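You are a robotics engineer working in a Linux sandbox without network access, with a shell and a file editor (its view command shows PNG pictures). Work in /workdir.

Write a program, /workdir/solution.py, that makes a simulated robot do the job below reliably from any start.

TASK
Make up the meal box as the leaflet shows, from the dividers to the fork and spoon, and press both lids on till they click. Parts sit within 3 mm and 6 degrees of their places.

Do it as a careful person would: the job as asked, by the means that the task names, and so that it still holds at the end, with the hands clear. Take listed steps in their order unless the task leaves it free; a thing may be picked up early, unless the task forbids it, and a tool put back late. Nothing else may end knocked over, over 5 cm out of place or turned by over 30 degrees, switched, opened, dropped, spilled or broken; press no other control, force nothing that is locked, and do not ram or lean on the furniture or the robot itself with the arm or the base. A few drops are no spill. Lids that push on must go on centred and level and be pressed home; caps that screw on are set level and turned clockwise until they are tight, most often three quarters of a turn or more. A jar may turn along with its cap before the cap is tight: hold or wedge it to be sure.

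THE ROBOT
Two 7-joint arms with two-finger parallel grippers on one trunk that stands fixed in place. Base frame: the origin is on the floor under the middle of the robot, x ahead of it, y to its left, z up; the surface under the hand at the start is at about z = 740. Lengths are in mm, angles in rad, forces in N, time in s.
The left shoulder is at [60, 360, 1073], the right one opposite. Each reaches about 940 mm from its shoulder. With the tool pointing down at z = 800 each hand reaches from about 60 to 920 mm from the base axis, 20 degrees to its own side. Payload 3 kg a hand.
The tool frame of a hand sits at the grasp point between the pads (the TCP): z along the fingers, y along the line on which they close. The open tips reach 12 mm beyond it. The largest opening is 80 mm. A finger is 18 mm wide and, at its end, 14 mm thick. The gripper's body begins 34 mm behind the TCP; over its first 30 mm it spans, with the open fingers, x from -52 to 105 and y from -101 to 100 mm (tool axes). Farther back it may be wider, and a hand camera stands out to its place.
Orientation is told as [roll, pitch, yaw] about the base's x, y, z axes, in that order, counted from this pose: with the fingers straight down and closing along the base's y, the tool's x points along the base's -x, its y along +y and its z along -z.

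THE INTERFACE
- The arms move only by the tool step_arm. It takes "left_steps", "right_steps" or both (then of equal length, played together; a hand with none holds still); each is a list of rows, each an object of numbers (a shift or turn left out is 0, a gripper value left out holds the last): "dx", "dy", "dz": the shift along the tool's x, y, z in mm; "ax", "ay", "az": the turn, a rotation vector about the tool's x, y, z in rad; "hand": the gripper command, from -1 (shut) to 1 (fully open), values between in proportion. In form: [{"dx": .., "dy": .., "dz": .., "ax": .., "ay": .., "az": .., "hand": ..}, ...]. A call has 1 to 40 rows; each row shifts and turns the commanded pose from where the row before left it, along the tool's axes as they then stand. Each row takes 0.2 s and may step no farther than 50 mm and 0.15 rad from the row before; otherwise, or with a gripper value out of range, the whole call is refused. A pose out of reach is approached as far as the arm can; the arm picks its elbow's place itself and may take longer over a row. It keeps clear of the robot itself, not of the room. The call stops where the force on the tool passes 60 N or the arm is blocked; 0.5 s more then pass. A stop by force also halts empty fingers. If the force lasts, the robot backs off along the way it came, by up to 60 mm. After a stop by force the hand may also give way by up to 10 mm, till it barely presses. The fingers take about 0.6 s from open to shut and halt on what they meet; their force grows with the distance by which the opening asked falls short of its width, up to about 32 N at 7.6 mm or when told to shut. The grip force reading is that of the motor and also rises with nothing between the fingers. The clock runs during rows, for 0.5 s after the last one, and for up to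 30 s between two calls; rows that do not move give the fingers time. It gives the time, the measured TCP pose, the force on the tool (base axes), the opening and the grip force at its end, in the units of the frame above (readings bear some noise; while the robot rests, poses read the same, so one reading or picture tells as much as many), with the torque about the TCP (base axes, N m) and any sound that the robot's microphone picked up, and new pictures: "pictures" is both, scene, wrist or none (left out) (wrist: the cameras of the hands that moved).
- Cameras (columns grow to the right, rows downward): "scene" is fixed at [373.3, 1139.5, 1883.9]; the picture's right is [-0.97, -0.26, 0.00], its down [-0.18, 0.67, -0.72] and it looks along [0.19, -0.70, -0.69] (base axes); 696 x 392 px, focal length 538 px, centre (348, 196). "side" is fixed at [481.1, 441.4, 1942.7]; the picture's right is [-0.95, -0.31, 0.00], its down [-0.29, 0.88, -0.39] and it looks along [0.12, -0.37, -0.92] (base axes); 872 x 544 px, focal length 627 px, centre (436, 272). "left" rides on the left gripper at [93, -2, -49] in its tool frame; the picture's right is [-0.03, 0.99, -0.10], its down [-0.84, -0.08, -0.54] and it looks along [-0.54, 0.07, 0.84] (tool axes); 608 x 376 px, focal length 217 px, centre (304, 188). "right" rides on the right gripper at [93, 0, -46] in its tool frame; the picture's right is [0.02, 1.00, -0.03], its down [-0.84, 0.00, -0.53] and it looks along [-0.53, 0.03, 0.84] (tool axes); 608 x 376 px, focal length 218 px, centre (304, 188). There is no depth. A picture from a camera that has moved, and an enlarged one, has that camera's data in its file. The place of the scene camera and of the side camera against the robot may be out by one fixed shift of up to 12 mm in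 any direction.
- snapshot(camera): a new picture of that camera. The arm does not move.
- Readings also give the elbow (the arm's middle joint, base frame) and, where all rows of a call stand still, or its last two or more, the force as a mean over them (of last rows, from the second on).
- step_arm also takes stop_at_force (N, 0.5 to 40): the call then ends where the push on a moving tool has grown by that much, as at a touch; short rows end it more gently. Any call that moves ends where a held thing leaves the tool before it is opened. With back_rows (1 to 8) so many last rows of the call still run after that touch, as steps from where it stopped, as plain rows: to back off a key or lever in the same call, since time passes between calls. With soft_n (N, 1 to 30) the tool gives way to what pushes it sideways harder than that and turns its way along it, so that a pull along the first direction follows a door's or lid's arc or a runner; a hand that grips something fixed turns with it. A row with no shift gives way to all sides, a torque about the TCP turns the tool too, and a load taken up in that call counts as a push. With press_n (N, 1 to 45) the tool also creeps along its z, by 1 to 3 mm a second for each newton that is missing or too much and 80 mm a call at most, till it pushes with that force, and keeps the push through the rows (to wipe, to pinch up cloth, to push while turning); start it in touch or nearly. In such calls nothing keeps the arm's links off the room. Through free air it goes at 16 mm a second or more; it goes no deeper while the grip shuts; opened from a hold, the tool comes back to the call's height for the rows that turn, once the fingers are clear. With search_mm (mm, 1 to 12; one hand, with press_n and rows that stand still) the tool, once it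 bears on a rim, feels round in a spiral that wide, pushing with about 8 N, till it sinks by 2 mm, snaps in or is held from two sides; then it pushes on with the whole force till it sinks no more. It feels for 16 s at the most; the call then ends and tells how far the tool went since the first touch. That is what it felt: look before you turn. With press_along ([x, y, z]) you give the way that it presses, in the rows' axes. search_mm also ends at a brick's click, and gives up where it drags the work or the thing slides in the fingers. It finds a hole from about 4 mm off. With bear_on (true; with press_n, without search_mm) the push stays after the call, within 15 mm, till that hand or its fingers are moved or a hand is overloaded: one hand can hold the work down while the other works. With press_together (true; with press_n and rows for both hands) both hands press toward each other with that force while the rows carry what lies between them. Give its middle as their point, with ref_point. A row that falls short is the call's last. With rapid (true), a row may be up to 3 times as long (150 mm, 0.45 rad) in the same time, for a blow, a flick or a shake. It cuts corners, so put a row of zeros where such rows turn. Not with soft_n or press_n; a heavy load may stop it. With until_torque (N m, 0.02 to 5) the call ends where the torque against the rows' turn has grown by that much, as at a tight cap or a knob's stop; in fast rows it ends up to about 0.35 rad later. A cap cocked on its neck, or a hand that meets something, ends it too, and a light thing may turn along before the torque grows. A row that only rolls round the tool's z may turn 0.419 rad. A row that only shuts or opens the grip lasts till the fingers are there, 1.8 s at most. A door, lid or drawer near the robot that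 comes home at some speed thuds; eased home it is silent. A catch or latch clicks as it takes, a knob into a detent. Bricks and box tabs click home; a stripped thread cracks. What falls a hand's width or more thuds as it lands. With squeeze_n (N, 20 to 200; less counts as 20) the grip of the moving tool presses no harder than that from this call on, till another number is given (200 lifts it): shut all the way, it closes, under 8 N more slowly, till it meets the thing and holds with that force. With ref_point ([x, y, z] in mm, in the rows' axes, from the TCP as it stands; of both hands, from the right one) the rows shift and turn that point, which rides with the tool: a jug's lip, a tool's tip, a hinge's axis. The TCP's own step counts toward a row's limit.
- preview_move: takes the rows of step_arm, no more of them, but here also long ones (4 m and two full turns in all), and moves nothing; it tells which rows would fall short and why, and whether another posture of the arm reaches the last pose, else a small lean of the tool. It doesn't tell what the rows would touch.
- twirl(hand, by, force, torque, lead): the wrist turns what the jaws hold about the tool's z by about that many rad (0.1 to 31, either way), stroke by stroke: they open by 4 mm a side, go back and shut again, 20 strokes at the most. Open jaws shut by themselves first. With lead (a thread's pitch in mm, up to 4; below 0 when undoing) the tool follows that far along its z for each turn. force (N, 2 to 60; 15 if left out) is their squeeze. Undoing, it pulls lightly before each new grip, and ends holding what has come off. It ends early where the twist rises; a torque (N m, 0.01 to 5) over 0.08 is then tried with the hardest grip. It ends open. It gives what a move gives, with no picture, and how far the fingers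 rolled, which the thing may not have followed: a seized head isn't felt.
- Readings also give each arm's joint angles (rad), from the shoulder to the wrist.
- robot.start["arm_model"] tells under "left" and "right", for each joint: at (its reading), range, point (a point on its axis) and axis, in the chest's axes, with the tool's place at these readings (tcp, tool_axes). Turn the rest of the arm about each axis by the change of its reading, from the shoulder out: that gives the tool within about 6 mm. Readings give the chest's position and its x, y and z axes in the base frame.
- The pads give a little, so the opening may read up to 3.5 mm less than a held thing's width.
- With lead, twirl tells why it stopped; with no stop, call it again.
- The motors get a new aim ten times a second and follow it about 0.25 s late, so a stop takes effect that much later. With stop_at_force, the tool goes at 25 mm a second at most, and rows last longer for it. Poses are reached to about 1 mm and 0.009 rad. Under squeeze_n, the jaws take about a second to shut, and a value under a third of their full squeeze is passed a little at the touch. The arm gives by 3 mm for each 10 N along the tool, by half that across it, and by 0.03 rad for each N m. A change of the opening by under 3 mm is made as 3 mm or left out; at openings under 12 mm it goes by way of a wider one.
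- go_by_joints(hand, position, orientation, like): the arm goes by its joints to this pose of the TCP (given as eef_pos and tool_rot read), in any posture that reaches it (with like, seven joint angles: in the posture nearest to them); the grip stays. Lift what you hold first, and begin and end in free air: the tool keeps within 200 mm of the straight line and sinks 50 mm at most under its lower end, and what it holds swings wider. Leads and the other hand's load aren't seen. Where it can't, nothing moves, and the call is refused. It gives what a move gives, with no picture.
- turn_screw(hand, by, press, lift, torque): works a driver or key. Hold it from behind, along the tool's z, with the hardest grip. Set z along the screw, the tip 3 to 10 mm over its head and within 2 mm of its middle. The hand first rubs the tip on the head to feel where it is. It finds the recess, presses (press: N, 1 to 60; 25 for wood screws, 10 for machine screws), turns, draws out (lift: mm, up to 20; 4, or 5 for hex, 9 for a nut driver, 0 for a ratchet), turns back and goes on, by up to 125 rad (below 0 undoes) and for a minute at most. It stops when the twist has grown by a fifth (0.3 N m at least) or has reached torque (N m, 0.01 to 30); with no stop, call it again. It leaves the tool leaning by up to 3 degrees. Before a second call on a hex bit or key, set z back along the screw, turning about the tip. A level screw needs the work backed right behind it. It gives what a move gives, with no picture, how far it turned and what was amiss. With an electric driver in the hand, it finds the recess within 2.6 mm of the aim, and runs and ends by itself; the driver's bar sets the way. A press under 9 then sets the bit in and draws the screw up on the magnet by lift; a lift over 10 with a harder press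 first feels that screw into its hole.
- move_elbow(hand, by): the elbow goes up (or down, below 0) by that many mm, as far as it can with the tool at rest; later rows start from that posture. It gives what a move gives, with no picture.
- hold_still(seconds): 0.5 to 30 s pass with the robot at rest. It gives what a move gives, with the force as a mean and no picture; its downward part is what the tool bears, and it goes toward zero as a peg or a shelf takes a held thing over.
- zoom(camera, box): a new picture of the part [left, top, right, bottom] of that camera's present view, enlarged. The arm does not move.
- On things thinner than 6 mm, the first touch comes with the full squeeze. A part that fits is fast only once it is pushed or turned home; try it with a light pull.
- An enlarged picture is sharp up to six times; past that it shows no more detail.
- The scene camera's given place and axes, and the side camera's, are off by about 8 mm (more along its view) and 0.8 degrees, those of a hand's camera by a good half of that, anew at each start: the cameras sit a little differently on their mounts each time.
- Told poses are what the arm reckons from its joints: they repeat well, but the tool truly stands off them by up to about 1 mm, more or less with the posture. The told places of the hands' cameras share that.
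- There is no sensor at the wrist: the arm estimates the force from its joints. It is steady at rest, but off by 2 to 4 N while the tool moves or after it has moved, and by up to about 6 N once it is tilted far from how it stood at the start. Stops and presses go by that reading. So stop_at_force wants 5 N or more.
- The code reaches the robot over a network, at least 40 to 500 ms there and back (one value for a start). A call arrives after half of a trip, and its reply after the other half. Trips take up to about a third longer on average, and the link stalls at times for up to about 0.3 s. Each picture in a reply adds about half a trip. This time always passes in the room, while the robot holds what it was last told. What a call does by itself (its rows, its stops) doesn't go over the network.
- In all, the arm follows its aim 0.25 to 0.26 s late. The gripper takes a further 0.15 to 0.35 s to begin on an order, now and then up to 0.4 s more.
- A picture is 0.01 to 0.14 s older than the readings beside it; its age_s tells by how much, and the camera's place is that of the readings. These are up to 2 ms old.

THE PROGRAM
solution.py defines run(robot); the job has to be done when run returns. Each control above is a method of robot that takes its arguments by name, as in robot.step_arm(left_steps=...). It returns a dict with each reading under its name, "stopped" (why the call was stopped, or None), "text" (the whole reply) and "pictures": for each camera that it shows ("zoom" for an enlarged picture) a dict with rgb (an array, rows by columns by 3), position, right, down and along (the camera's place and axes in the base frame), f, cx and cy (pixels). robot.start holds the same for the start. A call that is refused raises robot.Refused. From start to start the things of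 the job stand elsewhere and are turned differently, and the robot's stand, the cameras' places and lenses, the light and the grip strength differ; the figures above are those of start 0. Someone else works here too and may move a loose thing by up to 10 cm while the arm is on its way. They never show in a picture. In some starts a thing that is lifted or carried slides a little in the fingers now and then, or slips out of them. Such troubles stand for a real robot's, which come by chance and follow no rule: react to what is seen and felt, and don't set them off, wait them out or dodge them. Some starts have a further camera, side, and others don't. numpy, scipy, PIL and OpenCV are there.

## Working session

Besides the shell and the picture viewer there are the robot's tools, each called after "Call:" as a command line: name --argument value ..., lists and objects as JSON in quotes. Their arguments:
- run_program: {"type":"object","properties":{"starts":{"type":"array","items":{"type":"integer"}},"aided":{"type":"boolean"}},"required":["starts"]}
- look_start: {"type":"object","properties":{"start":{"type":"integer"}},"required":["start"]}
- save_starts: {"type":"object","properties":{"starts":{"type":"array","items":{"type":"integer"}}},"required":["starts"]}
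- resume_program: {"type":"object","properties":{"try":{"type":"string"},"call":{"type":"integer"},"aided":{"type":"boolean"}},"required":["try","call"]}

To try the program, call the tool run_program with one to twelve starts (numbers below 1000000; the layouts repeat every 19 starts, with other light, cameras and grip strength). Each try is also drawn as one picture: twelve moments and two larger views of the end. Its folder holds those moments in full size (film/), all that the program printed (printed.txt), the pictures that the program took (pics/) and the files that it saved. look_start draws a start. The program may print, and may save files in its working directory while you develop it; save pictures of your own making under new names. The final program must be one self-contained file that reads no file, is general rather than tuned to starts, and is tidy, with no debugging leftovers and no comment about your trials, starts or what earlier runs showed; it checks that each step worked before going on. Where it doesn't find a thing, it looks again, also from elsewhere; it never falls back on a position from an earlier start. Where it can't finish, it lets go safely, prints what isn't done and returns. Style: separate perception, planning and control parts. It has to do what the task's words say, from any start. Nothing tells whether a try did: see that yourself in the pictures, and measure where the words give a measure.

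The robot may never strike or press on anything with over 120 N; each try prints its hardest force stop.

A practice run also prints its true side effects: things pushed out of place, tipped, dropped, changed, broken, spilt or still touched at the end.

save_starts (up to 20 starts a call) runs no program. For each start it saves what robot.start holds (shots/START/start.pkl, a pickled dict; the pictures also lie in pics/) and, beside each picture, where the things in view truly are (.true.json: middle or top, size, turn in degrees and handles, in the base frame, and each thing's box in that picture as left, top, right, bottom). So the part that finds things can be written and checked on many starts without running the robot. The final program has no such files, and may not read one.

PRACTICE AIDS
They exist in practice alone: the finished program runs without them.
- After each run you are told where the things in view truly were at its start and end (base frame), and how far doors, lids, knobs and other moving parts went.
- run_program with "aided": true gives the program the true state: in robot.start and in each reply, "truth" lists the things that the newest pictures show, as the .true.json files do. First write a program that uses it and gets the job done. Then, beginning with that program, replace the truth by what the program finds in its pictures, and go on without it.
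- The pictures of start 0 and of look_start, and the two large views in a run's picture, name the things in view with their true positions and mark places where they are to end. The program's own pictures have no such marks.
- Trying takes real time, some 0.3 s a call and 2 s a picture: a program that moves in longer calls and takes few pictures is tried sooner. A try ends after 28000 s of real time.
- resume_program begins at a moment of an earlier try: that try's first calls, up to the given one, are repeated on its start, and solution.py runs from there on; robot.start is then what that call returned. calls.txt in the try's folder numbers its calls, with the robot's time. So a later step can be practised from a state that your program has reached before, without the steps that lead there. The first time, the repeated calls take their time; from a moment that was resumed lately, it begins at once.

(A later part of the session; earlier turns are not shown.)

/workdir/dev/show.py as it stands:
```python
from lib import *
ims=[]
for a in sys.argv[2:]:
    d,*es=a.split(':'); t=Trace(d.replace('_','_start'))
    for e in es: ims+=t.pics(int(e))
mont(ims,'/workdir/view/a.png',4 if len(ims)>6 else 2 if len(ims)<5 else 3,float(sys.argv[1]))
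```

Call:
run_program --starts '[82,83,84,85,86,87,88,89,90,91,92,116]' --aided true

```text
start 82: the program ran to its end; ended at 912 s after 469 calls; force stops 0; side effects: none; picture: runs/033_start82/film.png
truly, at the start (base frame, mm): meal box middle [831.0, 148.0, 752.0], turned 114.0 degrees; long divider middle [815.0, 536.0, 759.0], turned 49.0 degrees; short divider middle [771.0, 384.0, 759.0], turned 84.0 degrees; short divider middle [695.0, 391.0, 759.0], turned 88.0 degrees; rice tub middle [560.0, 340.0, 769.0], turned 12.0 degrees; stew tub middle [602.0, 443.0, 769.0], turned 98.0 degrees; sauce pot middle [621.0, 593.0, 759.0], turned -61.0 degrees; takeaway fork middle [689.0, -171.0, 760.0], turned -85.0 degrees; takeaway spoon middle [603.0, -171.0, 756.0], turned 89.0 degrees; sauce pot lid middle [579.0, 541.0, 752.0], turned 54.0 degrees; meal box lid middle [869.0, -226.0, 773.0], turned -119.0 degrees; divider board middle [687.0, 441.0, 745.0], turned -96.0 degrees
truly, at the end (base frame, mm): meal box middle [694.0, 90.0, 752.0], turned 14.0 degrees; long divider middle [699.0, 73.0, 754.0], turned 14.0 degrees; short divider middle [715.0, 134.0, 754.0], turned -76.0 degrees; short divider middle [655.0, 118.0, 754.0], turned -76.0 degrees; rice tub middle [621.0, 110.0, 764.0], turned 14.0 degrees; stew tub middle [750.0, 143.0, 764.0], turned 14.0 degrees; sauce pot middle [684.0, 127.0, 758.0], turned 56.0 degrees; takeaway fork middle [703.0, 55.0, 747.0], turned 15.0 degrees; takeaway spoon middle [712.0, 22.0, 747.0], turned 15.0 degrees; sauce pot lid middle [684.0, 127.0, 777.0], turned 56.0 degrees; meal box lid middle [694.0, 90.0, 791.0], turned -166.0 degrees; divider board middle [688.0, 441.0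, 745.0], turned -96.0 degrees
END f[0.7 1. ] s[-0.1 1. ] true [0.3 0.6] [1. 1.1] clicks 2 slides [1, 2]
END t 912.0 calls 469 views 180 cpu 101

start 83: the program ran to its end; ended at 955 s after 466 calls; force stops 0; side effects: none; picture: runs/033_start83/film.png
truly, at the start (base frame, mm): meal box middle [782.0, -23.0, 755.0], turned 98.0 degrees; long divider middle [864.0, 280.0, 760.0], turned 6.0 degrees; short divider middle [793.0, 208.0, 761.0], turned 107.0 degrees; short divider middle [733.0, 183.0, 761.0], turned 104.0 degrees; rice tub middle [649.0, 116.0, 770.0], turned -78.0 degrees; stew tub middle [615.0, 199.0, 770.0], turned -70.0 degrees; sauce pot middle [778.0, 361.0, 766.0], turned 10.0 degrees; takeaway fork middle [653.0, -300.0, 765.0], turned 88.0 degrees; takeaway spoon middle [615.0, -394.0, 758.0], turned -82.0 degrees; sauce pot lid middle [554.0, 265.0, 755.0], turned -28.0 degrees; meal box lid middle [842.0, -297.0, 777.0], turned 91.0 degrees; meal lid board middle [728.0, -300.0, 750.0], turned -83.0 degrees; divider board middle [705.0, 226.0, 749.0], turned -73.0 degrees
truly, at the end (base frame, mm): meal box middle [695.0, -39.0, 755.0], turned 97.0 degrees; long divider middle [711.0, -38.0, 757.0], turned -83.0 degrees; short divider middle [665.0, -72.0, 757.0], turned -173.0 degrees; short divider middle [659.0, -16.0, 757.0], turned -173.0 degrees; rice tub middle [669.0, -102.0, 766.0], turned -83.0 degrees; stew tub middle [654.0, 16.0, 766.0], turned -83.0 degrees; sauce pot middle [660.0, -43.0, 761.0], turned -60.0 degrees; takeaway fork middle [728.0, -37.0, 750.0], turned 97.0 degrees; takeaway spoon middle [757.0, -33.0, 750.0], turned 97.0 degrees; sauce pot lid middle [660.0, -43.0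, 777.0], turned -81.0 degrees; meal box lid middle [695.0, -39.0, 790.0], turned -83.0 degrees; meal lid board middle [728.0, -300.0, 750.0], turned -83.0 degrees; divider board middle [705.0, 226.0, 749.0], turned -73.0 degrees
the box slipped out of the fingers.
END f[-0.9 -0.2] s[-0.3 1.2] true [-2. -0.3] [-1.6 1.2] clicks 2 slides [1, 1]
END t 954.5 calls 466 views 173 cpu 116

start 84: the program ran to its end; ended at 897 s after 440 calls; force stops 0; side effects: none; picture: runs/033_start84/film.png
truly, at the start (base frame, mm): meal box middle [799.0, -57.0, 752.0], turned -95.0 degrees; long divider middle [859.0, 241.0, 759.0], turned 94.0 degrees; short divider middle [793.0, 176.0, 759.0], turned 95.0 degrees; short divider middle [735.0, 195.0, 759.0], turned 86.0 degrees; rice tub middle [580.0, 117.0, 769.0], turned 177.0 degrees; stew tub middle [674.0, 179.0, 769.0], turned 1.0 degrees; sauce pot middle [566.0, 267.0, 764.0], turned 5.0 degrees; takeaway fork middle [662.0, -349.0, 758.0], turned 103.0 degrees; takeaway spoon middle [601.0, -300.0, 757.0], turned 98.0 degrees; sauce pot lid middle [668.0, 388.0, 742.0], turned -131.0 degrees; meal box lid middle [861.0, -293.0, 774.0], turned 3.0 degrees; meal lid board middle [735.0, -341.0, 744.0], turned -89.0 degrees
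truly, at the end (base frame, mm): meal box middle [672.0, -58.0, 752.0], turned 5.0 degrees; long divider middle [674.0, -76.0, 753.0], turned -175.0 degrees; short divider middle [637.0, -22.0, 753.0], turned 95.0 degrees; short divider middle [700.0, -16.0, 753.0], turned -85.0 degrees; rice tub middle [601.0, -25.0, 764.0], turned -174.0 degrees; stew tub middle [737.0, -13.0, 764.0], turned 5.0 degrees; sauce pot middle [667.0, -19.0, 758.0], turned 14.0 degrees; takeaway fork middle [676.0, -96.0, 746.0], turned 6.0 degrees; takeaway spoon middle [679.0, -130.0, 746.0], turned 5.0 degrees; sauce pot lid middle [667.0, -19.0, 777.0], turned 132.0 degrees; meal box lid middle [672.0, -58.0, 792.0], turned 5.0 degrees; meal lid board middle [735.0, -342.0, 744.0], turned -89.0 degrees; divider board middle [714.0, 231.0, 745.0], turned -86.0 degrees
END f[0.5 0.1] s[-0. 0.9] true [0.7 -0.6] [0.7 0.8] clicks 2 slides [1, 1]
END t 896.8 calls 440 views 167 cpu 100

start 85: the program ran to its end; ended at 950 s after 462 calls; force stops 0; side effects: none; picture: runs/033_start85/film.png
truly, at the start (base frame, mm): meal box middle [769.0, -125.0, 763.0], turned 131.0 degrees; long divider middle [898.0, 174.0, 769.0], turned 82.0 degrees; short divider middle [853.0, 111.0, 769.0], turned 85.0 degrees; short divider middle [791.0, 142.0, 769.0], turned 82.0 degrees; rice tub middle [719.0, 184.0, 779.0], turned -147.0 degrees; stew tub middle [594.0, 77.0, 777.0], turned 44.0 degrees; sauce pot middle [809.0, 339.0, 765.0], turned 44.0 degrees; takeaway fork middle [581.0, -406.0, 771.0], turned -89.0 degrees; takeaway spoon middle [511.0, -401.0, 767.0], turned 70.0 degrees; sauce pot lid middle [725.0, 359.0, 754.0], turned -30.0 degrees; meal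 box lid middle [724.0, -472.0, 786.0], turned -19.0 degrees; divider board middle [762.0, 192.0, 756.0], turned -98.0 degrees; meal lid board middle [651.0, -415.0, 756.0], turned -91.0 degrees
truly, at the end (base frame, mm): meal box middle [705.0, -99.0, 763.0], turned 69.0 degrees; long divider middle [721.0, -105.0, 764.0], turned 69.0 degrees; short divider middle [660.0, -114.0, 764.0], turned 159.0 degrees; short divider middle [682.0, -58.0, 764.0], turned 159.0 degrees; rice tub middle [649.0, -146.0, 774.0], turned -111.0 degrees; stew tub middle [694.0, -26.0, 774.0], turned 69.0 degrees; sauce pot middle [671.0, -86.0, 769.0], turned 35.0 degrees; takeaway fork middle [738.0, -112.0, 758.0], turned 69.0 degrees; takeaway spoon middle [770.0, -122.0, 758.0], turned 69.0 degrees; sauce pot lid middle [671.0, -86.0, 787.0], turned -50.0 degrees; meal box lid middle [705.0, -99.0, 801.0], turned 69.0 degrees; meal lid board middle [651.0, -415.0, 756.0], turned -91.0 degrees
the box slipped out of the fingers.
END f[-0.1 0.5] s[1.1 0.5] true [-0.3 0.1] [1.8 0.1] clicks 2 slides [1, 1]
END t 950.1 calls 462 views 172 cpu 104

start 86: the program ran to its end; ended at 868 s after 434 calls; force stops 0; side effects: none; picture: runs/033_start86/film.png
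truly, at the start (base frame, mm): meal box middle [782.0, 129.0, 761.0], turned 32.0 degrees; long divider middle [762.0, 485.0, 768.0], turned -154.0 degrees; short divider middle [737.0, 391.0, 768.0], turned 105.0 degrees; short divider middle [704.0, 372.0, 768.0], turned 110.0 degrees; rice tub middle [520.0, 291.0, 778.0], turned -140.0 degrees; stew tub middle [569.0, 380.0, 778.0], turned 90.0 degrees; sauce pot middle [653.0, 507.0, 773.0], turned 64.0 degrees; takeaway fork middle [748.0, -162.0, 766.0], turned -97.0 degrees; takeaway spoon middle [645.0, -155.0, 759.0], turned -110.0 degrees; sauce pot lid middle [551.0, 502.0, 762.0], turned -106.0 degrees; meal box lid middle [916.0, -147.0, 784.0], turned 175.0 degrees; meal lid board middle [800.0, -157.0, 754.0], turned -82.0 degrees; divider board middle [639.0, 411.0, 754.0], turned -74.0 degrees
truly, at the end (base frame, mm): meal box middle [684.0, 99.0, 761.0], turned 22.0 degrees; long divider middle [690.0, 84.0, 763.0], turned -158.0 degrees; short divider middle [698.0, 146.0, 763.0], turned 112.0 degrees; short divider middle [641.0, 123.0, 763.0], turned 112.0 degrees; rice tub middle [608.0, 109.0, 773.0], turned -158.0 degrees; stew tub middle [731.0, 159.0, 773.0], turned 22.0 degrees; sauce pot middle [671.0, 133.0, 768.0], turned 70.0 degrees; takeaway fork middle [698.0, 66.0, 756.0], turned 22.0 degrees; takeaway spoon middle [710.0, 34.0, 756.0], turned 22.0 degrees; sauce pot lid middle [671.0, 133.0, 787.0], turned -114.0 degrees; meal box lid middle [684.0, 99.0, 800.0], turned -158.0 degrees; divider board middle [639.0, 411.0, 754.0], turned -74.0 degrees
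END f[1.2 -0. ] s[0.3 1. ] true [0.6 0.6] [-0.2 0.8] clicks 2 slides [1, 1]
END t 867.5 calls 434 views 167 cpu 97

start 87: the program ran to its end; ended at 957 s after 497 calls; force stops 0; side effects: meal pot lid on the floor; picture: runs/033_start87/film.png
truly, at the start (base frame, mm): meal box middle [818.0, -140.0, 746.0], turned 3.0 degrees; long divider middle [883.0, 135.0, 752.0], turned -52.0 degrees; short divider middle [828.0, 67.0, 752.0], turned 70.0 degrees; short divider middle [773.0, 99.0, 752.0], turned 73.0 degrees; rice tub middle [702.0, 159.0, 761.0], turned 75.0 degrees; stew tub middle [601.0, 18.0, 753.0], turned -51.0 degrees; sauce pot middle [771.0, 241.0, 756.0], turned -30.0 degrees; takeaway fork middle [634.0, -488.0, 756.0], turned 88.0 degrees; takeaway spoon middle [547.0, -551.0, 749.0], turned 54.0 degrees; sauce pot lid middle [617.0, 247.0, 745.0], turned -34.0 degrees; meal box lid middle [794.0, -463.0, 769.0], turned -47.0 degrees; divider board middle [754.0, 151.0, 740.0], turned -107.0 degrees; meal lid board middle [704.0, -488.0, 741.0], turned -92.0 degrees
truly, at the end (base frame, mm): meal box middle [682.0, -121.0, 746.0], turned 22.0 degrees; long divider middle [689.0, -137.0, 747.0], turned 22.0 degrees; short divider middle [643.0, -100.0, 747.0], turned 112.0 degrees; short divider middle [696.0, -79.0, 747.0], turned -68.0 degrees; rice tub middle [667.0, 152.0, 761.0], turned 67.0 degrees; stew tub middle [597.0, 12.0, 753.0], turned -50.0 degrees; sauce pot middle [747.0, 223.0, 756.0], turned -37.0 degrees; takeaway fork middle [634.0, -488.0, 756.0], turned 88.0 degrees; takeaway spoon middle [547.0, -551.0, 749.0], turned 54.0 degrees; sauce pot lid middle [563.0, 262.0, -3.0],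 turned -163.0 degrees; meal box lid middle [794.0, -463.0, 769.0], turned -47.0 degrees; meal lid board middle [704.0, -488.0, 741.0], turned -92.0 degrees
the long divider slipped out of the fingers.
the short divider is not where it was.
the short divider had to be slid clear first.
the stew tub is not where it was.
the rice tub is not where it was.
the sauce pot is not where it was.
the pot lid is nowhere to be seen.
the pot lid is not where it was.
Not done: rice tub, stew tub, sauce pot, pot lid, fork, spoon, box lid; repeated attempts did not succeed.
END true [-182. -288.5] [-286.3 -282.5] clicks 0 slides []
END t 957.0 calls 497 views 221 cpu 95

start 88: the program ran to its end; ended at 878 s after 498 calls; force stops 0; side effects: none; picture: runs/033_start88/film.png
truly, at the start (base frame, mm): meal box middle [820.0, 125.0, 760.0], turned -33.0 degrees; long divider middle [800.0, 425.0, 766.0], turned 108.0 degrees; short divider middle [767.0, 368.0, 766.0], turned 108.0 degrees; short divider middle [697.0, 339.0, 766.0], turned 109.0 degrees; rice tub middle [585.0, 338.0, 775.0], turned -114.0 degrees; stew tub middle [569.0, 237.0, 775.0], turned -129.0 degrees; sauce pot middle [698.0, 492.0, 770.0], turned -91.0 degrees; takeaway fork middle [771.0, -264.0, 766.0], turned -97.0 degrees; takeaway spoon middle [718.0, -232.0, 765.0], turned 103.0 degrees; sauce pot lid middle [612.0, 499.0, 757.0], turned -75.0 degrees; meal box lid middle [929.0, -329.0, 781.0], turned 156.0 degrees; divider board middle [674.0, 383.0, 753.0], turned -72.0 degrees; meal lid board middle [830.0, -240.0, 754.0], turned -89.0 degrees
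truly, at the end (base frame, mm): meal box middle [713.0, 95.0, 760.0], turned -33.0 degrees; long divider middle [704.0, 82.0, 761.0], turned 147.0 degrees; short divider middle [757.0, 109.0, 761.0], turned -124.0 degrees; short divider middle [708.0, 140.0, 761.0], turned -123.0 degrees; rice tub middle [680.0, 158.0, 770.0], turned -33.0 degrees; stew tub middle [784.0, 89.0, 770.0], turned -33.0 degrees; sauce pot middle [731.0, 125.0, 765.0], turned -109.0 degrees; takeaway fork middle [694.0, 67.0, 755.0], turned -33.0 degrees; takeaway spoon middle [676.0, 40.0, 754.0], turned -34.0 degrees; sauce pot lid middle [731.0, 125.0, 782.0], turned -37.0 degrees; meal box lid middle [713.0, 95.0, 796.0], turned 147.0 degrees; divider board middle [674.0, 383.0, 753.0], turned -72.0 degrees
the box slipped out of the fingers.
the left arm did not get through (stopped in row 2 (left hand): the held thing left the tool; the commanded pose is now the measured one).
the long divider slipped out of the fingers.
the pot lid slipped out of the fingers.
END f[0.2 0.2] s[-0.4 -0.2] true [-0.7 0.3] [-1.1 0.1] clicks 2 slides [1, 1]
END t 877.5 calls 498 views 185 cpu 116

start 89: the program ran to its end; ended at 885 s after 475 calls; force stops 0; side effects: none; picture: runs/033_start89/film.png
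truly, at the start (base frame, mm): meal box middle [760.0, -25.0, 760.0], turned 108.0 degrees; long divider middle [890.0, 308.0, 767.0], turned 77.0 degrees; short divider middle [833.0, 210.0, 767.0], turned 93.0 degrees; short divider middle [764.0, 213.0, 767.0], turned 94.0 degrees; rice tub middle [614.0, 254.0, 777.0], turned 101.0 degrees; stew tub middle [563.0, 146.0, 777.0], turned 119.0 degrees; sauce pot middle [777.0, 368.0, 771.0], turned 123.0 degrees; takeaway fork middle [625.0, -358.0, 769.0], turned 94.0 degrees; takeaway spoon middle [569.0, -301.0, 761.0], turned 102.0 degrees; sauce pot lid middle [674.0, 436.0, 750.0], turned 86.0 degrees; meal box lid middle [834.0, -297.0, 783.0], turned 48.0 degrees; meal lid board middle [705.0, -349.0, 753.0], turned -84.0 degrees
truly, at the end (base frame, mm): meal box middle [685.0, -44.0, 760.0], turned 108.0 degrees; long divider middle [702.0, -39.0, 761.0], turned -72.0 degrees; short divider middle [659.0, -86.0, 761.0], turned -162.0 degrees; short divider middle [639.0, -25.0, 761.0], turned -162.0 degrees; rice tub middle [669.0, -121.0, 771.0], turned 108.0 degrees; stew tub middle [628.0, 9.0, 771.0], turned 108.0 degrees; sauce pot middle [649.0, -56.0, 766.0], turned 68.0 degrees; takeaway fork middle [720.0, -33.0, 754.0], turned 108.0 degrees; takeaway spoon middle [754.0, -22.0, 754.0], turned 108.0 degrees; sauce pot lid middle [649.0, -56.0, 785.0], turned 42.0 degrees; meal box lid middle [685.0, -44.0, 799.0], turned 108.0 degrees; meal lid board middle [708.0, -349.0, 753.0], turned -84.0 degrees; divider board middle [723.0, 258.0, 753.0], turned -86.0 degrees
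END f[0.2 0.6] s[0.1 -0. ] true [-0.4 0.7] [-0.4 0.3] clicks 2 slides [2, 1]
END t 885.2 calls 475 views 176 cpu 115

start 90: the program ran to its end; ended at 799 s after 452 calls; force stops 0; side effects: none; picture: runs/033_start90/film.png
truly, at the start (base frame, mm): meal box middle [780.0, -85.0, 745.0], turned -3.0 degrees; long divider middle [887.0, 297.0, 752.0], turned 93.0 degrees; short divider middle [842.0, 251.0, 752.0], turned 93.0 degrees; short divider middle [775.0, 261.0, 752.0], turned 81.0 degrees; rice tub middle [615.0, 377.0, 761.0], turned -136.0 degrees; stew tub middle [657.0, 147.0, 757.0], turned 82.0 degrees; sauce pot middle [810.0, 372.0, 756.0], turned -103.0 degrees; takeaway fork middle [723.0, -374.0, 753.0], turned -82.0 degrees; takeaway spoon middle [639.0, -444.0, 742.0], turned -70.0 degrees; sauce pot lid middle [689.0, 365.0, 746.0], turned 52.0 degrees; meal box lid middle [926.0, -394.0, 767.0], turned -180.0 degrees; divider board middle [758.0, 290.0, 739.0], turned -87.0 degrees; meal lid board middle [802.0, -375.0, 739.0], turned -85.0 degrees
truly, at the end (base frame, mm): meal box middle [691.0, -65.0, 745.0], turned -4.0 degrees; long divider middle [690.0, -81.0, 747.0], turned -4.0 degrees; short divider middle [721.0, -33.0, 747.0], turned 86.0 degrees; short divider middle [665.0, -29.0, 747.0], turned -94.0 degrees; rice tub middle [633.0, -26.0, 756.0], turned 176.0 degrees; stew tub middle [753.0, -34.0, 756.0], turned 176.0 degrees; sauce pot middle [694.0, -31.0, 751.0], turned -105.0 degrees; takeaway fork middle [689.0, -98.0, 741.0], turned -4.0 degrees; takeaway spoon middle [687.0, -129.0, 740.0], turned -4.0 degrees; sauce pot lid middle [694.0, -31.0, 768.0], turned 62.0 degrees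; meal box lid middle [691.0, -65.0, 781.0], turned 176.0 degrees; divider board middle [759.0, 290.0, 739.0], turned -87.0 degrees; meal lid board middle [802.0, -375.0, 739.0], turned -85.0 degrees
END f[0.8 0.1] s[-0.1 0.6] true [0.3 0.4] [0.5 0.8] clicks 2 slides [1, 1]
END t 798.9 calls 452 views 170 cpu 109

start 91: the program ran to its end; ended at 841 s after 483 calls; force stops 0; side effects: none; picture: runs/033_start91/film.png
truly, at the start (base frame, mm): meal box middle [745.0, 16.0, 759.0], turned -153.0 degrees; long divider middle [861.0, 355.0, 766.0], turned 108.0 degrees; short divider middle [844.0, 282.0, 766.0], turned 109.0 degrees; short divider middle [764.0, 273.0, 766.0], turned 114.0 degrees; rice tub middle [613.0, 172.0, 775.0], turned -61.0 degrees; stew tub middle [656.0, 280.0, 775.0], turned -86.0 degrees; sauce pot middle [584.0, 416.0, 761.0], turned 11.0 degrees; takeaway fork middle [663.0, -304.0, 769.0], turned -102.0 degrees; takeaway spoon middle [589.0, -285.0, 765.0], turned 70.0 degrees; sauce pot lid middle [716.0, 434.0, 759.0], turned -25.0 degrees; meal box lid middle [843.0, -321.0, 783.0], turned -75.0 degrees; meal lid board middle [728.0, -313.0, 753.0], turned -98.0 degrees; divider board middle [730.0, 313.0, 752.0], turned -72.0 degrees
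truly, at the end (base frame, mm): meal box middle [691.0, -6.0, 759.0], turned -163.0 degrees; long divider middle [686.0, 11.0, 760.0], turned -163.0 degrees; short divider middle [673.0, -50.0, 760.0], turned 107.0 degrees; short divider middle [730.0, -32.0, 760.0], turned 107.0 degrees; rice tub middle [763.0, -22.0, 770.0], turned 17.0 degrees; stew tub middle [640.0, -59.0, 770.0], turned -163.0 degrees; sauce pot middle [700.0, -40.0, 765.0], turned 14.0 degrees; takeaway fork middle [681.0, 28.0, 754.0], turned -163.0 degrees; takeaway spoon middle [671.0, 60.0, 754.0], turned -163.0 degrees; sauce pot lid middle [700.0, -40.0, 783.0], turned -30.0 degrees; meal box lid middle [691.0, -6.0, 797.0], turned 17.0 degrees; meal lid board middle [728.0, -313.0, 753.0], turned -98.0 degrees; divider board middle [730.0, 313.0, 752.0], turned -72.0 degrees
the rice tub slipped out of the fingers.
END f[-1.1 0.4] s[-0.8 -0. ] true [-0.4 -0. ] [-0.2 -0.2] clicks 2 slides [1, 1]
END t 840.9 calls 483 views 175 cpu 104

start 92: the program ran to its end; ended at 854 s after 459 calls; force stops 0; side effects: none; picture: runs/033_start92/film.png
truly, at the start (base frame, mm): meal box middle [800.0, 33.0, 750.0], turned 12.0 degrees; long divider middle [790.0, 357.0, 757.0], turned 17.0 degrees; short divider middle [807.0, 277.0, 757.0], turned 99.0 degrees; short divider middle [736.0, 259.0, 757.0], turned 103.0 degrees; rice tub middle [620.0, 192.0, 767.0], turned 15.0 degrees; stew tub middle [601.0, 303.0, 767.0], turned 91.0 degrees; sauce pot middle [601.0, 369.0, 762.0], turned 76.0 degrees; takeaway fork middle [677.0, -229.0, 760.0], turned -103.0 degrees; takeaway spoon middle [573.0, -201.0, 742.0], turned -100.0 degrees; sauce pot lid middle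 [520.0, 444.0, 741.0], turned -30.0 degrees; meal box lid middle [840.0, -320.0, 774.0], turned -52.0 degrees; meal lid board middle [750.0, -245.0, 744.0], turned -103.0 degrees
truly, at the end (base frame, mm): meal box middle [734.0, 17.0, 750.0], turned 3.0 degrees; long divider middle [736.0, 0.0, 752.0], turned 3.0 degrees; short divider middle [765.0, 57.0, 752.0], turned 93.0 degrees; short divider middle [701.0, 54.0, 752.0], turned 93.0 degrees; rice tub middle [665.0, 53.0, 762.0], turned 3.0 degrees; stew tub middle [799.0, 61.0, 762.0], turned 3.0 degrees; sauce pot middle [731.0, 56.0, 757.0], turned 76.0 degrees; takeaway fork middle [736.0, -20.0, 745.0], turned 3.0 degrees; takeaway spoon middle [737.0, -54.0, 745.0], turned 3.0 degrees; sauce pot lid middle [731.0, 56.0, 775.0], turned -11.0 degrees; meal box lid middle [734.0, 17.0, 790.0], turned 3.0 degrees; divider board middle [710.0, 311.0, 743.0], turned -81.0 degrees; meal lid board middle [750.0, -245.0, 744.0], turned -103.0 degrees
the box is not where it was.
END f[0.4 -0.7] s[-0.4 0.6] true [0.1 0.2] [-0.7 1.4] clicks 2 slides [1, 1]
END t 854.2 calls 459 views 173 cpu 119

start 116: the program ran to its end; ended at 905 s after 504 calls; force stops 0; side effects: none; picture: runs/033_start116/film.png
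truly, at the start (base frame, mm): meal box middle [812.0, 187.0, 763.0], turned 63.0 degrees; long divider middle [709.0, 565.0, 770.0], turned -57.0 degrees; short divider middle [755.0, 416.0, 770.0], turned 100.0 degrees; short divider middle [704.0, 407.0, 770.0], turned 100.0 degrees; rice tub middle [564.0, 361.0, 780.0], turned -63.0 degrees; stew tub middle [525.0, 473.0, 780.0], turned -145.0 degrees; sauce pot middle [651.0, 461.0, 774.0], turned -159.0 degrees; takeaway fork middle [702.0, -159.0, 768.0], turned 116.0 degrees; takeaway spoon middle [620.0, -261.0, 757.0], turned 137.0 degrees; sauce pot lid middle [595.0, 621.0, 754.0], turned -11.0 degrees; meal box lid middle [900.0, -120.0, 787.0], turned 3.0 degrees; meal lid board middle [762.0, -151.0, 756.0], turned -77.0 degrees; divider board middle [660.0, 447.0, 756.0], turned -80.0 degrees
truly, at the end (base frame, mm): meal box middle [678.0, 104.0, 763.0], turned 34.0 degrees; long divider middle [688.0, 90.0, 765.0], turned 34.0 degrees; short divider middle [632.0, 118.0, 765.0], turned 125.0 degrees; short divider middle [682.0, 153.0, 765.0], turned 125.0 degrees; rice tub middle [601.0, 100.0, 774.0], turned -146.0 degrees; stew tub middle [711.0, 171.0, 774.0], turned -147.0 degrees; sauce pot middle [658.0, 136.0, 769.0], turned -144.0 degrees; takeaway fork middle [697.0, 74.0, 758.0], turned 34.0 degrees; takeaway spoon middle [716.0, 45.0, 758.0], turned 34.0 degrees; sauce pot lid middle [658.0, 136.0, 787.0], turned -8.0 degrees; meal box lid middle [678.0, 104.0, 801.0], turned 34.0 degrees; divider board middle [660.0, 446.0, 756.0], turned -80.0 degrees
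the rice tub is not where it was.
the spoon had to be slid clear first.
the spoon is not where it was.
END f[0.5 -0. ] s[-0.2 -0.6] true [-1. 0.6] [-1.5 -0.1] clicks 2 slides [2, 1]
END t 905.3 calls 504 views 194 cpu 143
```

```bash
cd /workdir && cp -r src src_033; awk '/take long/{f=1} f' runs/033_start87/trace.txt | cut -c1-170 | head -120
```

```text
#59 take long divider[883.3 135.4 751.3]
   pick left [65.6 0. 24.9] z[-0.15, 0.0, -0.99] open 15 cost 5.5
  E19 missing long divider[883.3 135.4 751.3] -> d[0. 0. 0. -0. -0. -0.] | long :96/92 short:69/49 short:70/60 rice :0/0 sauce:71/168
   #63 l stop_8 z762.9 F[0 0 -1] g14.9 
   #64 l squee200 z763.1 F[0 0 -1] g2.2 
#65 put left
   #66 l z828.5 F[0 0 -1] g0.0 stopped in row 8 (left hand): the held thing left the tool; the commanded pose is now the measured one 
Trying again: the long divider slipped out of the fingers.
#66 search long divider[832.6 46.9 777.2]
  E20 identify ['long divider[832.6 46.9 777.2]'] -> long divider[858.2 82. 755.8] | 
  E21 refind long divider[858.2 82. 755.8] -> True d[-4.4 -43.3 -21.3 -0.5 -6.4 -7.6] | 
  E22 measure long divider[863.4 78.6 754.6] -> True d[-6.2 0.1 -0.6 2.1 -0.3 0.1] | long :96/232,97/205
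#76 take long divider[863.4 78.6 754.6]
   pick left [65.6 0. 25.5] z[-0.3, 0.0, -0.96] open 15 cost 5.8
  E23 missing long divider[863.4 78.6 754.6] -> d[-0. 0. 0. -0. 0. -0.] | long :98/48 short:25/60 short:73/86 rice :100/172
   #80 l stop_8 z775.2 F[0 1 0] g15.1 
   #81 l squee200 z775.3 F[0 1 0] g2.2 
#82 put left
  E24 measure_load long divider(held) -> True d[-0.2 -0. 0.2 0.4 -0.1 0.2] | long :98/105,99/145,96/26,98/57
  E25 match_up long divider(held) box[681.1 -120.4 744.8] -> d[0.9 0.3 0.9 0.1 0.2 -0.2] d[0. 0. 0. -0. -0. 0.] | long :98/104,98/146,100/25,100/57 box:95/220,92/142,94/2
   #90 l stop_8 z793.4 F[2 0 0] g2.2 
   #91 l stop_8 z788.1 F[2 1 -1] g2.2 
   lowered to 29.2 [-8.7 0.8 -27.9 -0.1 -0.2 -0. ]
   #92 l stop_8 z761.4 F[0 0 -1] g2.2 
   #93 l stop_8 z759.3 F[0 0 2] g2.2 
   lowered to 0.4 [-0. -0.1 -0.4 -0.3 0. -0.1]
   #94 l squee200 z757.7 F[-1 0 -1] g16.2 
  E26 clings long divider[686.9 -135. 747. ] -> False d[-0. -0. 0. 0. -0. -0.] | long :100/49 long :68/31 long :13/38
   JOINTS left [0.9 -0.6 -1.1 2.6 -0.6 0.9 0.2] [0.2 -0.3 -0.4 2.6 -0.2 0.8 -0.1]
  E27 measure box[682.5 -121.1 744.8] -> True d[1. -1.1 -0. -0. -0. 0.2] | box:98/304,86/281
  E28 measure long divider[688.4 -135.8 746.9] -> True d[-0.1 0.2 -0. 0.3 0.3 -0.2] | long :95/252,87/183
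MISFIT long divider [-0.2 0.6 0.7] [-0.1 -0.3 0. ]
  E29 measure short divider[835. 65.7 746.5] -> True d[0.6 -6.1 -4.8 0.3 0.9 -1.6] | short:59/165,46/174
#111 take short divider[835. 65.7 746.5]
   pick left [0. 4.9 26.5] z[0.0, -0.22, -0.98] open 24 cost 11.7
  E30 missing short divider[835. 65.7 746.5] -> ['short divider[835. 65.7 746.5]'] d[0. 0. 0. 0. 0. -0.] | box:0/0 short:5/66 short:79/70 rice :0/0
Trying again: the short divider is not where it was.
#116 search short divider[835. 65.7 746.5]
  E31 identify ['short divider[835. 65.7 746.5]'] -> short divider[839.7 63.5 743.1] | 
  E32 refind short divider[839.7 63.5 743.1] -> True d[-0.2 6.6 9.8 95.7 0.6 -1.6] | 
  E33 measure short divider[840.2 64. 740.9] -> True d[0.5 -3.5 0.6 -6.6 0.6 1.2] | short:96/138,82/141
#126 take short divider[840.2 64. 740.9]
   
#126 slide short divider[840.2 64. 740.9]
  E34 missing short divider[840.2 64. 740.9] -> d[-0. -0. 0. -0. 0. 0.] | box:0/0 short:66/92 short:76/223 rice :0/0
   #130 l stop_8 z764.1 F[1 1 0] g0.0 
   #131 l stop_8 z757.1 F[1 1 1] g0.0 touch 
   lowered to 1.5 [-1.4 -0. -1.1 0.1 -0.2 -0.1]
   #133 l stop_15 z756.7 F[2 1 4] g0.0 
   #134 l stop_15 z756.8 F[2 1 4] g0.0 
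Trying again: the short divider had to be slid clear first.
  E35 measure short divider[780. 27.8 740.6] -> True d[4.3 -0.3 4. -0.2 -6. 0. ] | short:76/213,83/212
#140 take short divider[780. 27.8 740.6]
   pick right [-24.1 11.4 11.9] z[0.15, -0.99, -0.0] open 36 cost 2.8
  E36 missing short divider[780. 27.8 740.6] -> d[0. 0. 0. 0. -0. -0.] | box:78/136 short:94/52 short:0/0 rice :0/0 stew :0/0
   #147 r stop_8 z754.1 F[-2 -1 4] g35.9 
   #148 r squee200 z754.1 F[0 -1 3] g23.0 {'heard': 'thud, thud'}
#149 hand_over right
  E37 measure_load short divider(held) -> True d[5. 1.4 0.1 0. -0.3 -0.1] | short:95/98,98/96
   #155 l stop_8 z1007.8 F[-1 2 0] g18.6 
   #156 l squee200 z1007.9 F[-1 3 -1] g2.2 
   #157 r squee200 z1000.3 F[0 1 -1] g34.8 
   JOINTS right [-2.4 0.5 2.2 2.6 -0.5 0.9 0.2] [0. -0.3 -0.3 2.6 -0.1 0.8 -0.1]
#161 put left
  E38 measure_load short divider(held) -> True d[-0. 0.1 -1. 0.4 -1.9 0.1] | short:94/49,96/126,86/14,89/27
  E39 match_up short divider(held) box[681.6 -121. 744.8] -> d[0.7 0. 0.5 -0. 0.1 -0.1] d[0. 0. 0. 0. 0. -0.] | short:96/49,98/126,93/14,90/29 box:79/242,92/240,94/231,10
   #169 l stop_8 z794.6 F[-1 1 0] g2.2 
   #170 l stop_8 z788.3 F[0 0 1] g2.2 
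   lowered to 28.8 [-5.6 0.3 -28.2 -0.2 0.4 0.4]
   #171 l stop_8 z766.7 F[-2 2 7] g2.2 
   lowered to 7.2 [-2.9 1.5 -6.8 -0.2 -1.3 -0. ]
  E40 measure_load short divider(held) -> True d[-4.1 0.1 6. 0.2 11.7 -0. ] | short:94/51,95/133,92/13,90/31
  E41 match_up short divider(held) box[682.4 -122.2 744.8] -> d[0.8 0. 0.3 0. 0.1 -0.1] d[0. 0. 0. 0. -0. 0.] | short:92/51,96/132,92/13,90/31 box:81/256,95/270,96/230,10
  E42 measure_load short divider(held) -> True d[-0.9 -0.1 -0.1 -0.1 -0. 0.2] | short:88/49,97/126,89/18,92/40
  E43 match_up short divider(held) box[682.5 -122.1 744.8] -> d[0.6 -0.1 0.7 -0.1 -0. 0. ] d[0. 0. 0. 0. 0. -0.] | short:88/49,97/126,89/18,92/39 box:80/248,94/260,89/226
   #183 l stop_8 z792.6 F[-1 0 0] g2.2 
   #184 l stop_8 z788.0 F[-1 0 0] g2.2 
   lowered to 29.8 [0.7 0.4 -29.8 -0. 0.4 0.1]
   #185 l stop_8 z760.2 F[-1 0 0] g2.2 
   #186 l stop_8 z759.5 F[-2 0 3] g2.2 
   lowered to 1.3 [-0.2 0.6 -1.3 -0.1 -0.1 -0.3]
   #187 l squee200 z757.6 F[0 0 -1] g16.2 
  E44 clings short divider[643.8 -100.5 747.6] -> False d[0. 0. 0. -0. -0. 0.] | short:54/41 short:34/35 short:22/32
  E45 measure box[683. -121.3 744.8] -> True d[0.8 0.5 0. -0. -0. -0.1] | box:87/388,93/319 long :91/151,91/125
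  E46 measure short divider[644.5 -100. 746.6] -> True d[-0.4 0. -1.1 0.1 0. -0.1] | short:97/91,97/116
MISFIT short divider [-0.1 -0.9 0.3] [-0.1 0.1 0.3]
  E47 measure short divider[774.2 99.5 751.7] -> False d[-0. 0. 0. -0. -0. -0.] | short:14/93,0/120
Trying again: the short divider is not where it was.
#200 search short divider[774.2 99.5 751.7]
  E48 identify ['short divider[774.2 99.5 751.7]'] -> short divider[728.5 83.6 751.3] | 
  E49 refind short divider[728.5 83.6 751.3] -> True d[-29. 38.9 -0.2 0.2 0.3 -7.7] | 
  E50 measure short divider[728.6 83.7 751.1] -> True d[0.2 -0.1 -0.2 -0.2 -0.2 0.1] | short:77/125,75/139
#210 take short divider[728.6 83.7 751.1]
   pick left [0. 0. 24.] z[0.0, 0.0, -1.0] open 15 cost 0.0
  E51 missing short divider[728.6 83.7 751.1] -> ['stew tub[601.8 18.3 751.3]'] d[0. 0. -0. -0. -0. -0.] | box:74/47 short:100/67 rice :45/91 stew :17/94 sauce:0/5
Trying again: the stew tub is not where it was.
#215 search stew tub[601.8 18.3 751.3]
  E52 identify ['stew tub[601.8 18.3 751.3]'] -> stew tub[597.8 12.6 750.9] | 
  E53 refind stew tub[597.8 12.6 750.9] -> True d[-1.6 6.5 -0.4 -0.5 -0.4 1.3] | 
  E54 measure short divider[728.7 83.4 751.2] -> True d[-0.2 -0.2 0.1 0.2 0. -0. ] | short:74/148,74/129
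#225 take short divider[728.7 83.4 751.2]
   pick left [0. 0. 24.] z[0.0, 0.0, -1.0] open 15 cost 0.0
  E55 missing short divider[728.7 83.4 751.2] -> d[0. 0. 0. 0. -0. 0.] | box:76/50 short:100/66 rice :36/91 stew :100/74 sauce:0/5
   #229 l stop_8 z763.3 F[0 0 0] g15.1 
   #230 l squee200 z763.4 F[0 0 0] g2.4 
#231 put left
  E56 measure_load short divider(held) -> True d[0.1 0.2 0.2 0.4 0.4 0.1] | short:84/32,100/84,100/35,100/58
  E57 match_up short divider(held) box[682.7 -121.8 744.8] -> d[-0.4 -0. 0.1 -0. -0. -0.1] d[0. 0. 0. 0. 0. 0.] | short:88/32,100/84,100/36,100/59 box:86/210,97/152,96/26
   #239 l stop_8 z793.0 F[0 0 -1] g2.4 
   #240 l stop_8 z787.0 F[-1 0 0] g2.4 
   lowered to 29.0 [-1.1 -0.4 -29. 0.1 -0.2 0.2]
   #241 l stop_8 z761.5 F[0 0 0] g2.4 
   #242 l stop_8 z758.5 F[-1 0 3] g2.4 
   lowered to 0.5 [-0.3 -0.1 -0.5 -0.3 0. -0.2]
   #243 l squee200 z757.2 F[-1 0 0] g16.2 
  E58 clings short divider[695.9 -79. 746.6] -> False d[0. 0. 0. 0. 0. 0.] | short:69/51 short:36/55 short:17/46
  E59 measure box[683.2 -121.2 744.8] -> True d[0.7 0.4 -0. 0. -0. 0. ] | box:80/255,96/268 long :85/94,96/95
  E60 measure short divider[696.8 -79.1 746.5] -> True d[0.9 0. -0.1 -0.3 -0.1 -0. ] | short:97/140,93/187
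MISFIT short divider [-0.7 -0. 0.3] [0. 0.1 0.2]
  E61 measure rice tub[703.2 159.6 760.8] -> False d[-0. 0. 0. -0. 0. -0.] | rice :20/427,23/445
```

View /workdir/runs/033_start87/film.png

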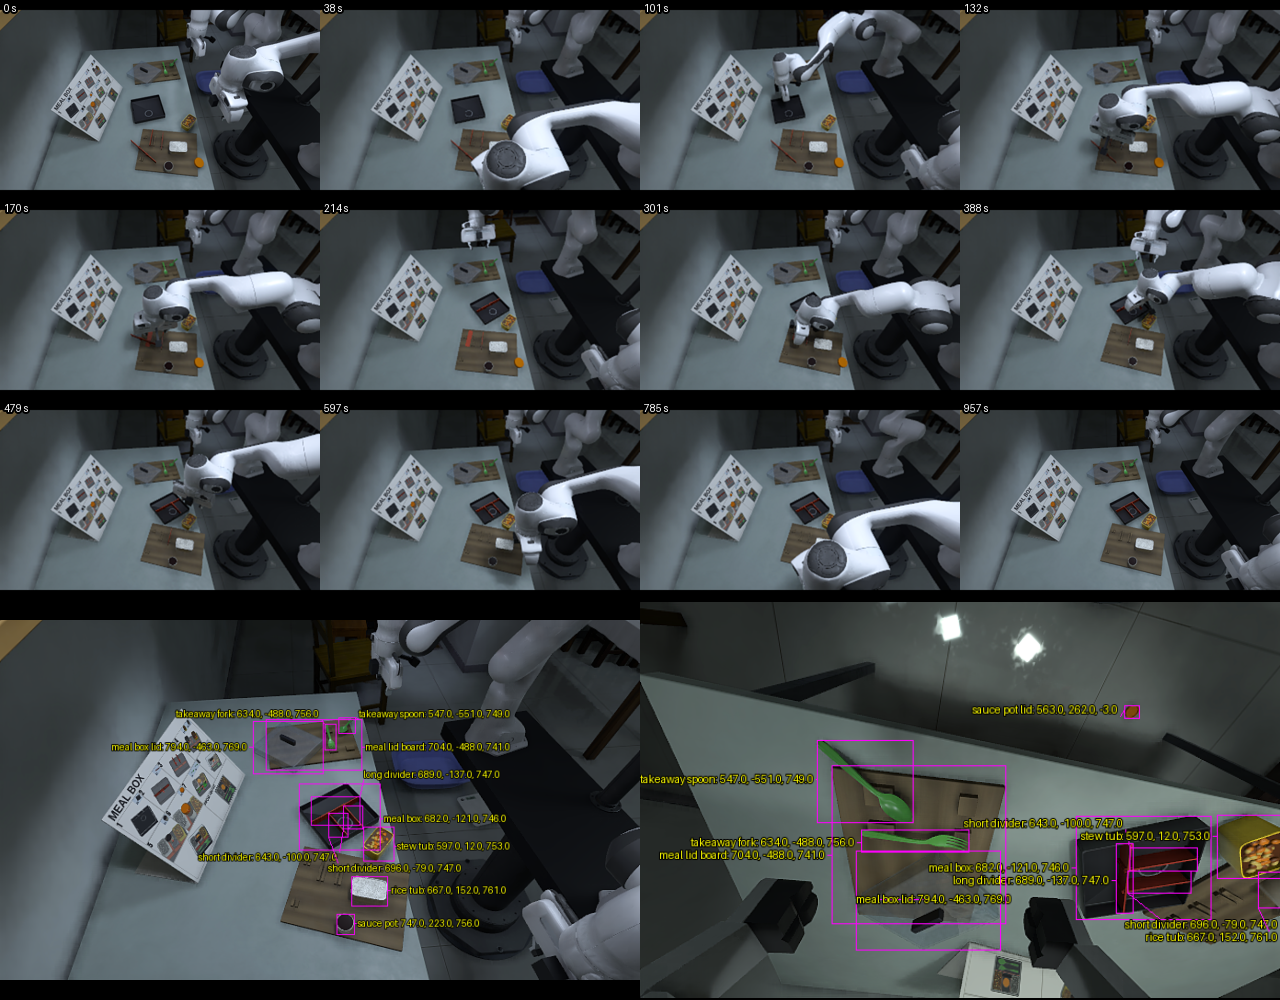

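```bash
cd /workdir/dev && python3 show.py 1 033_87:22:29:33:34:35
```

```text
(no output)
```

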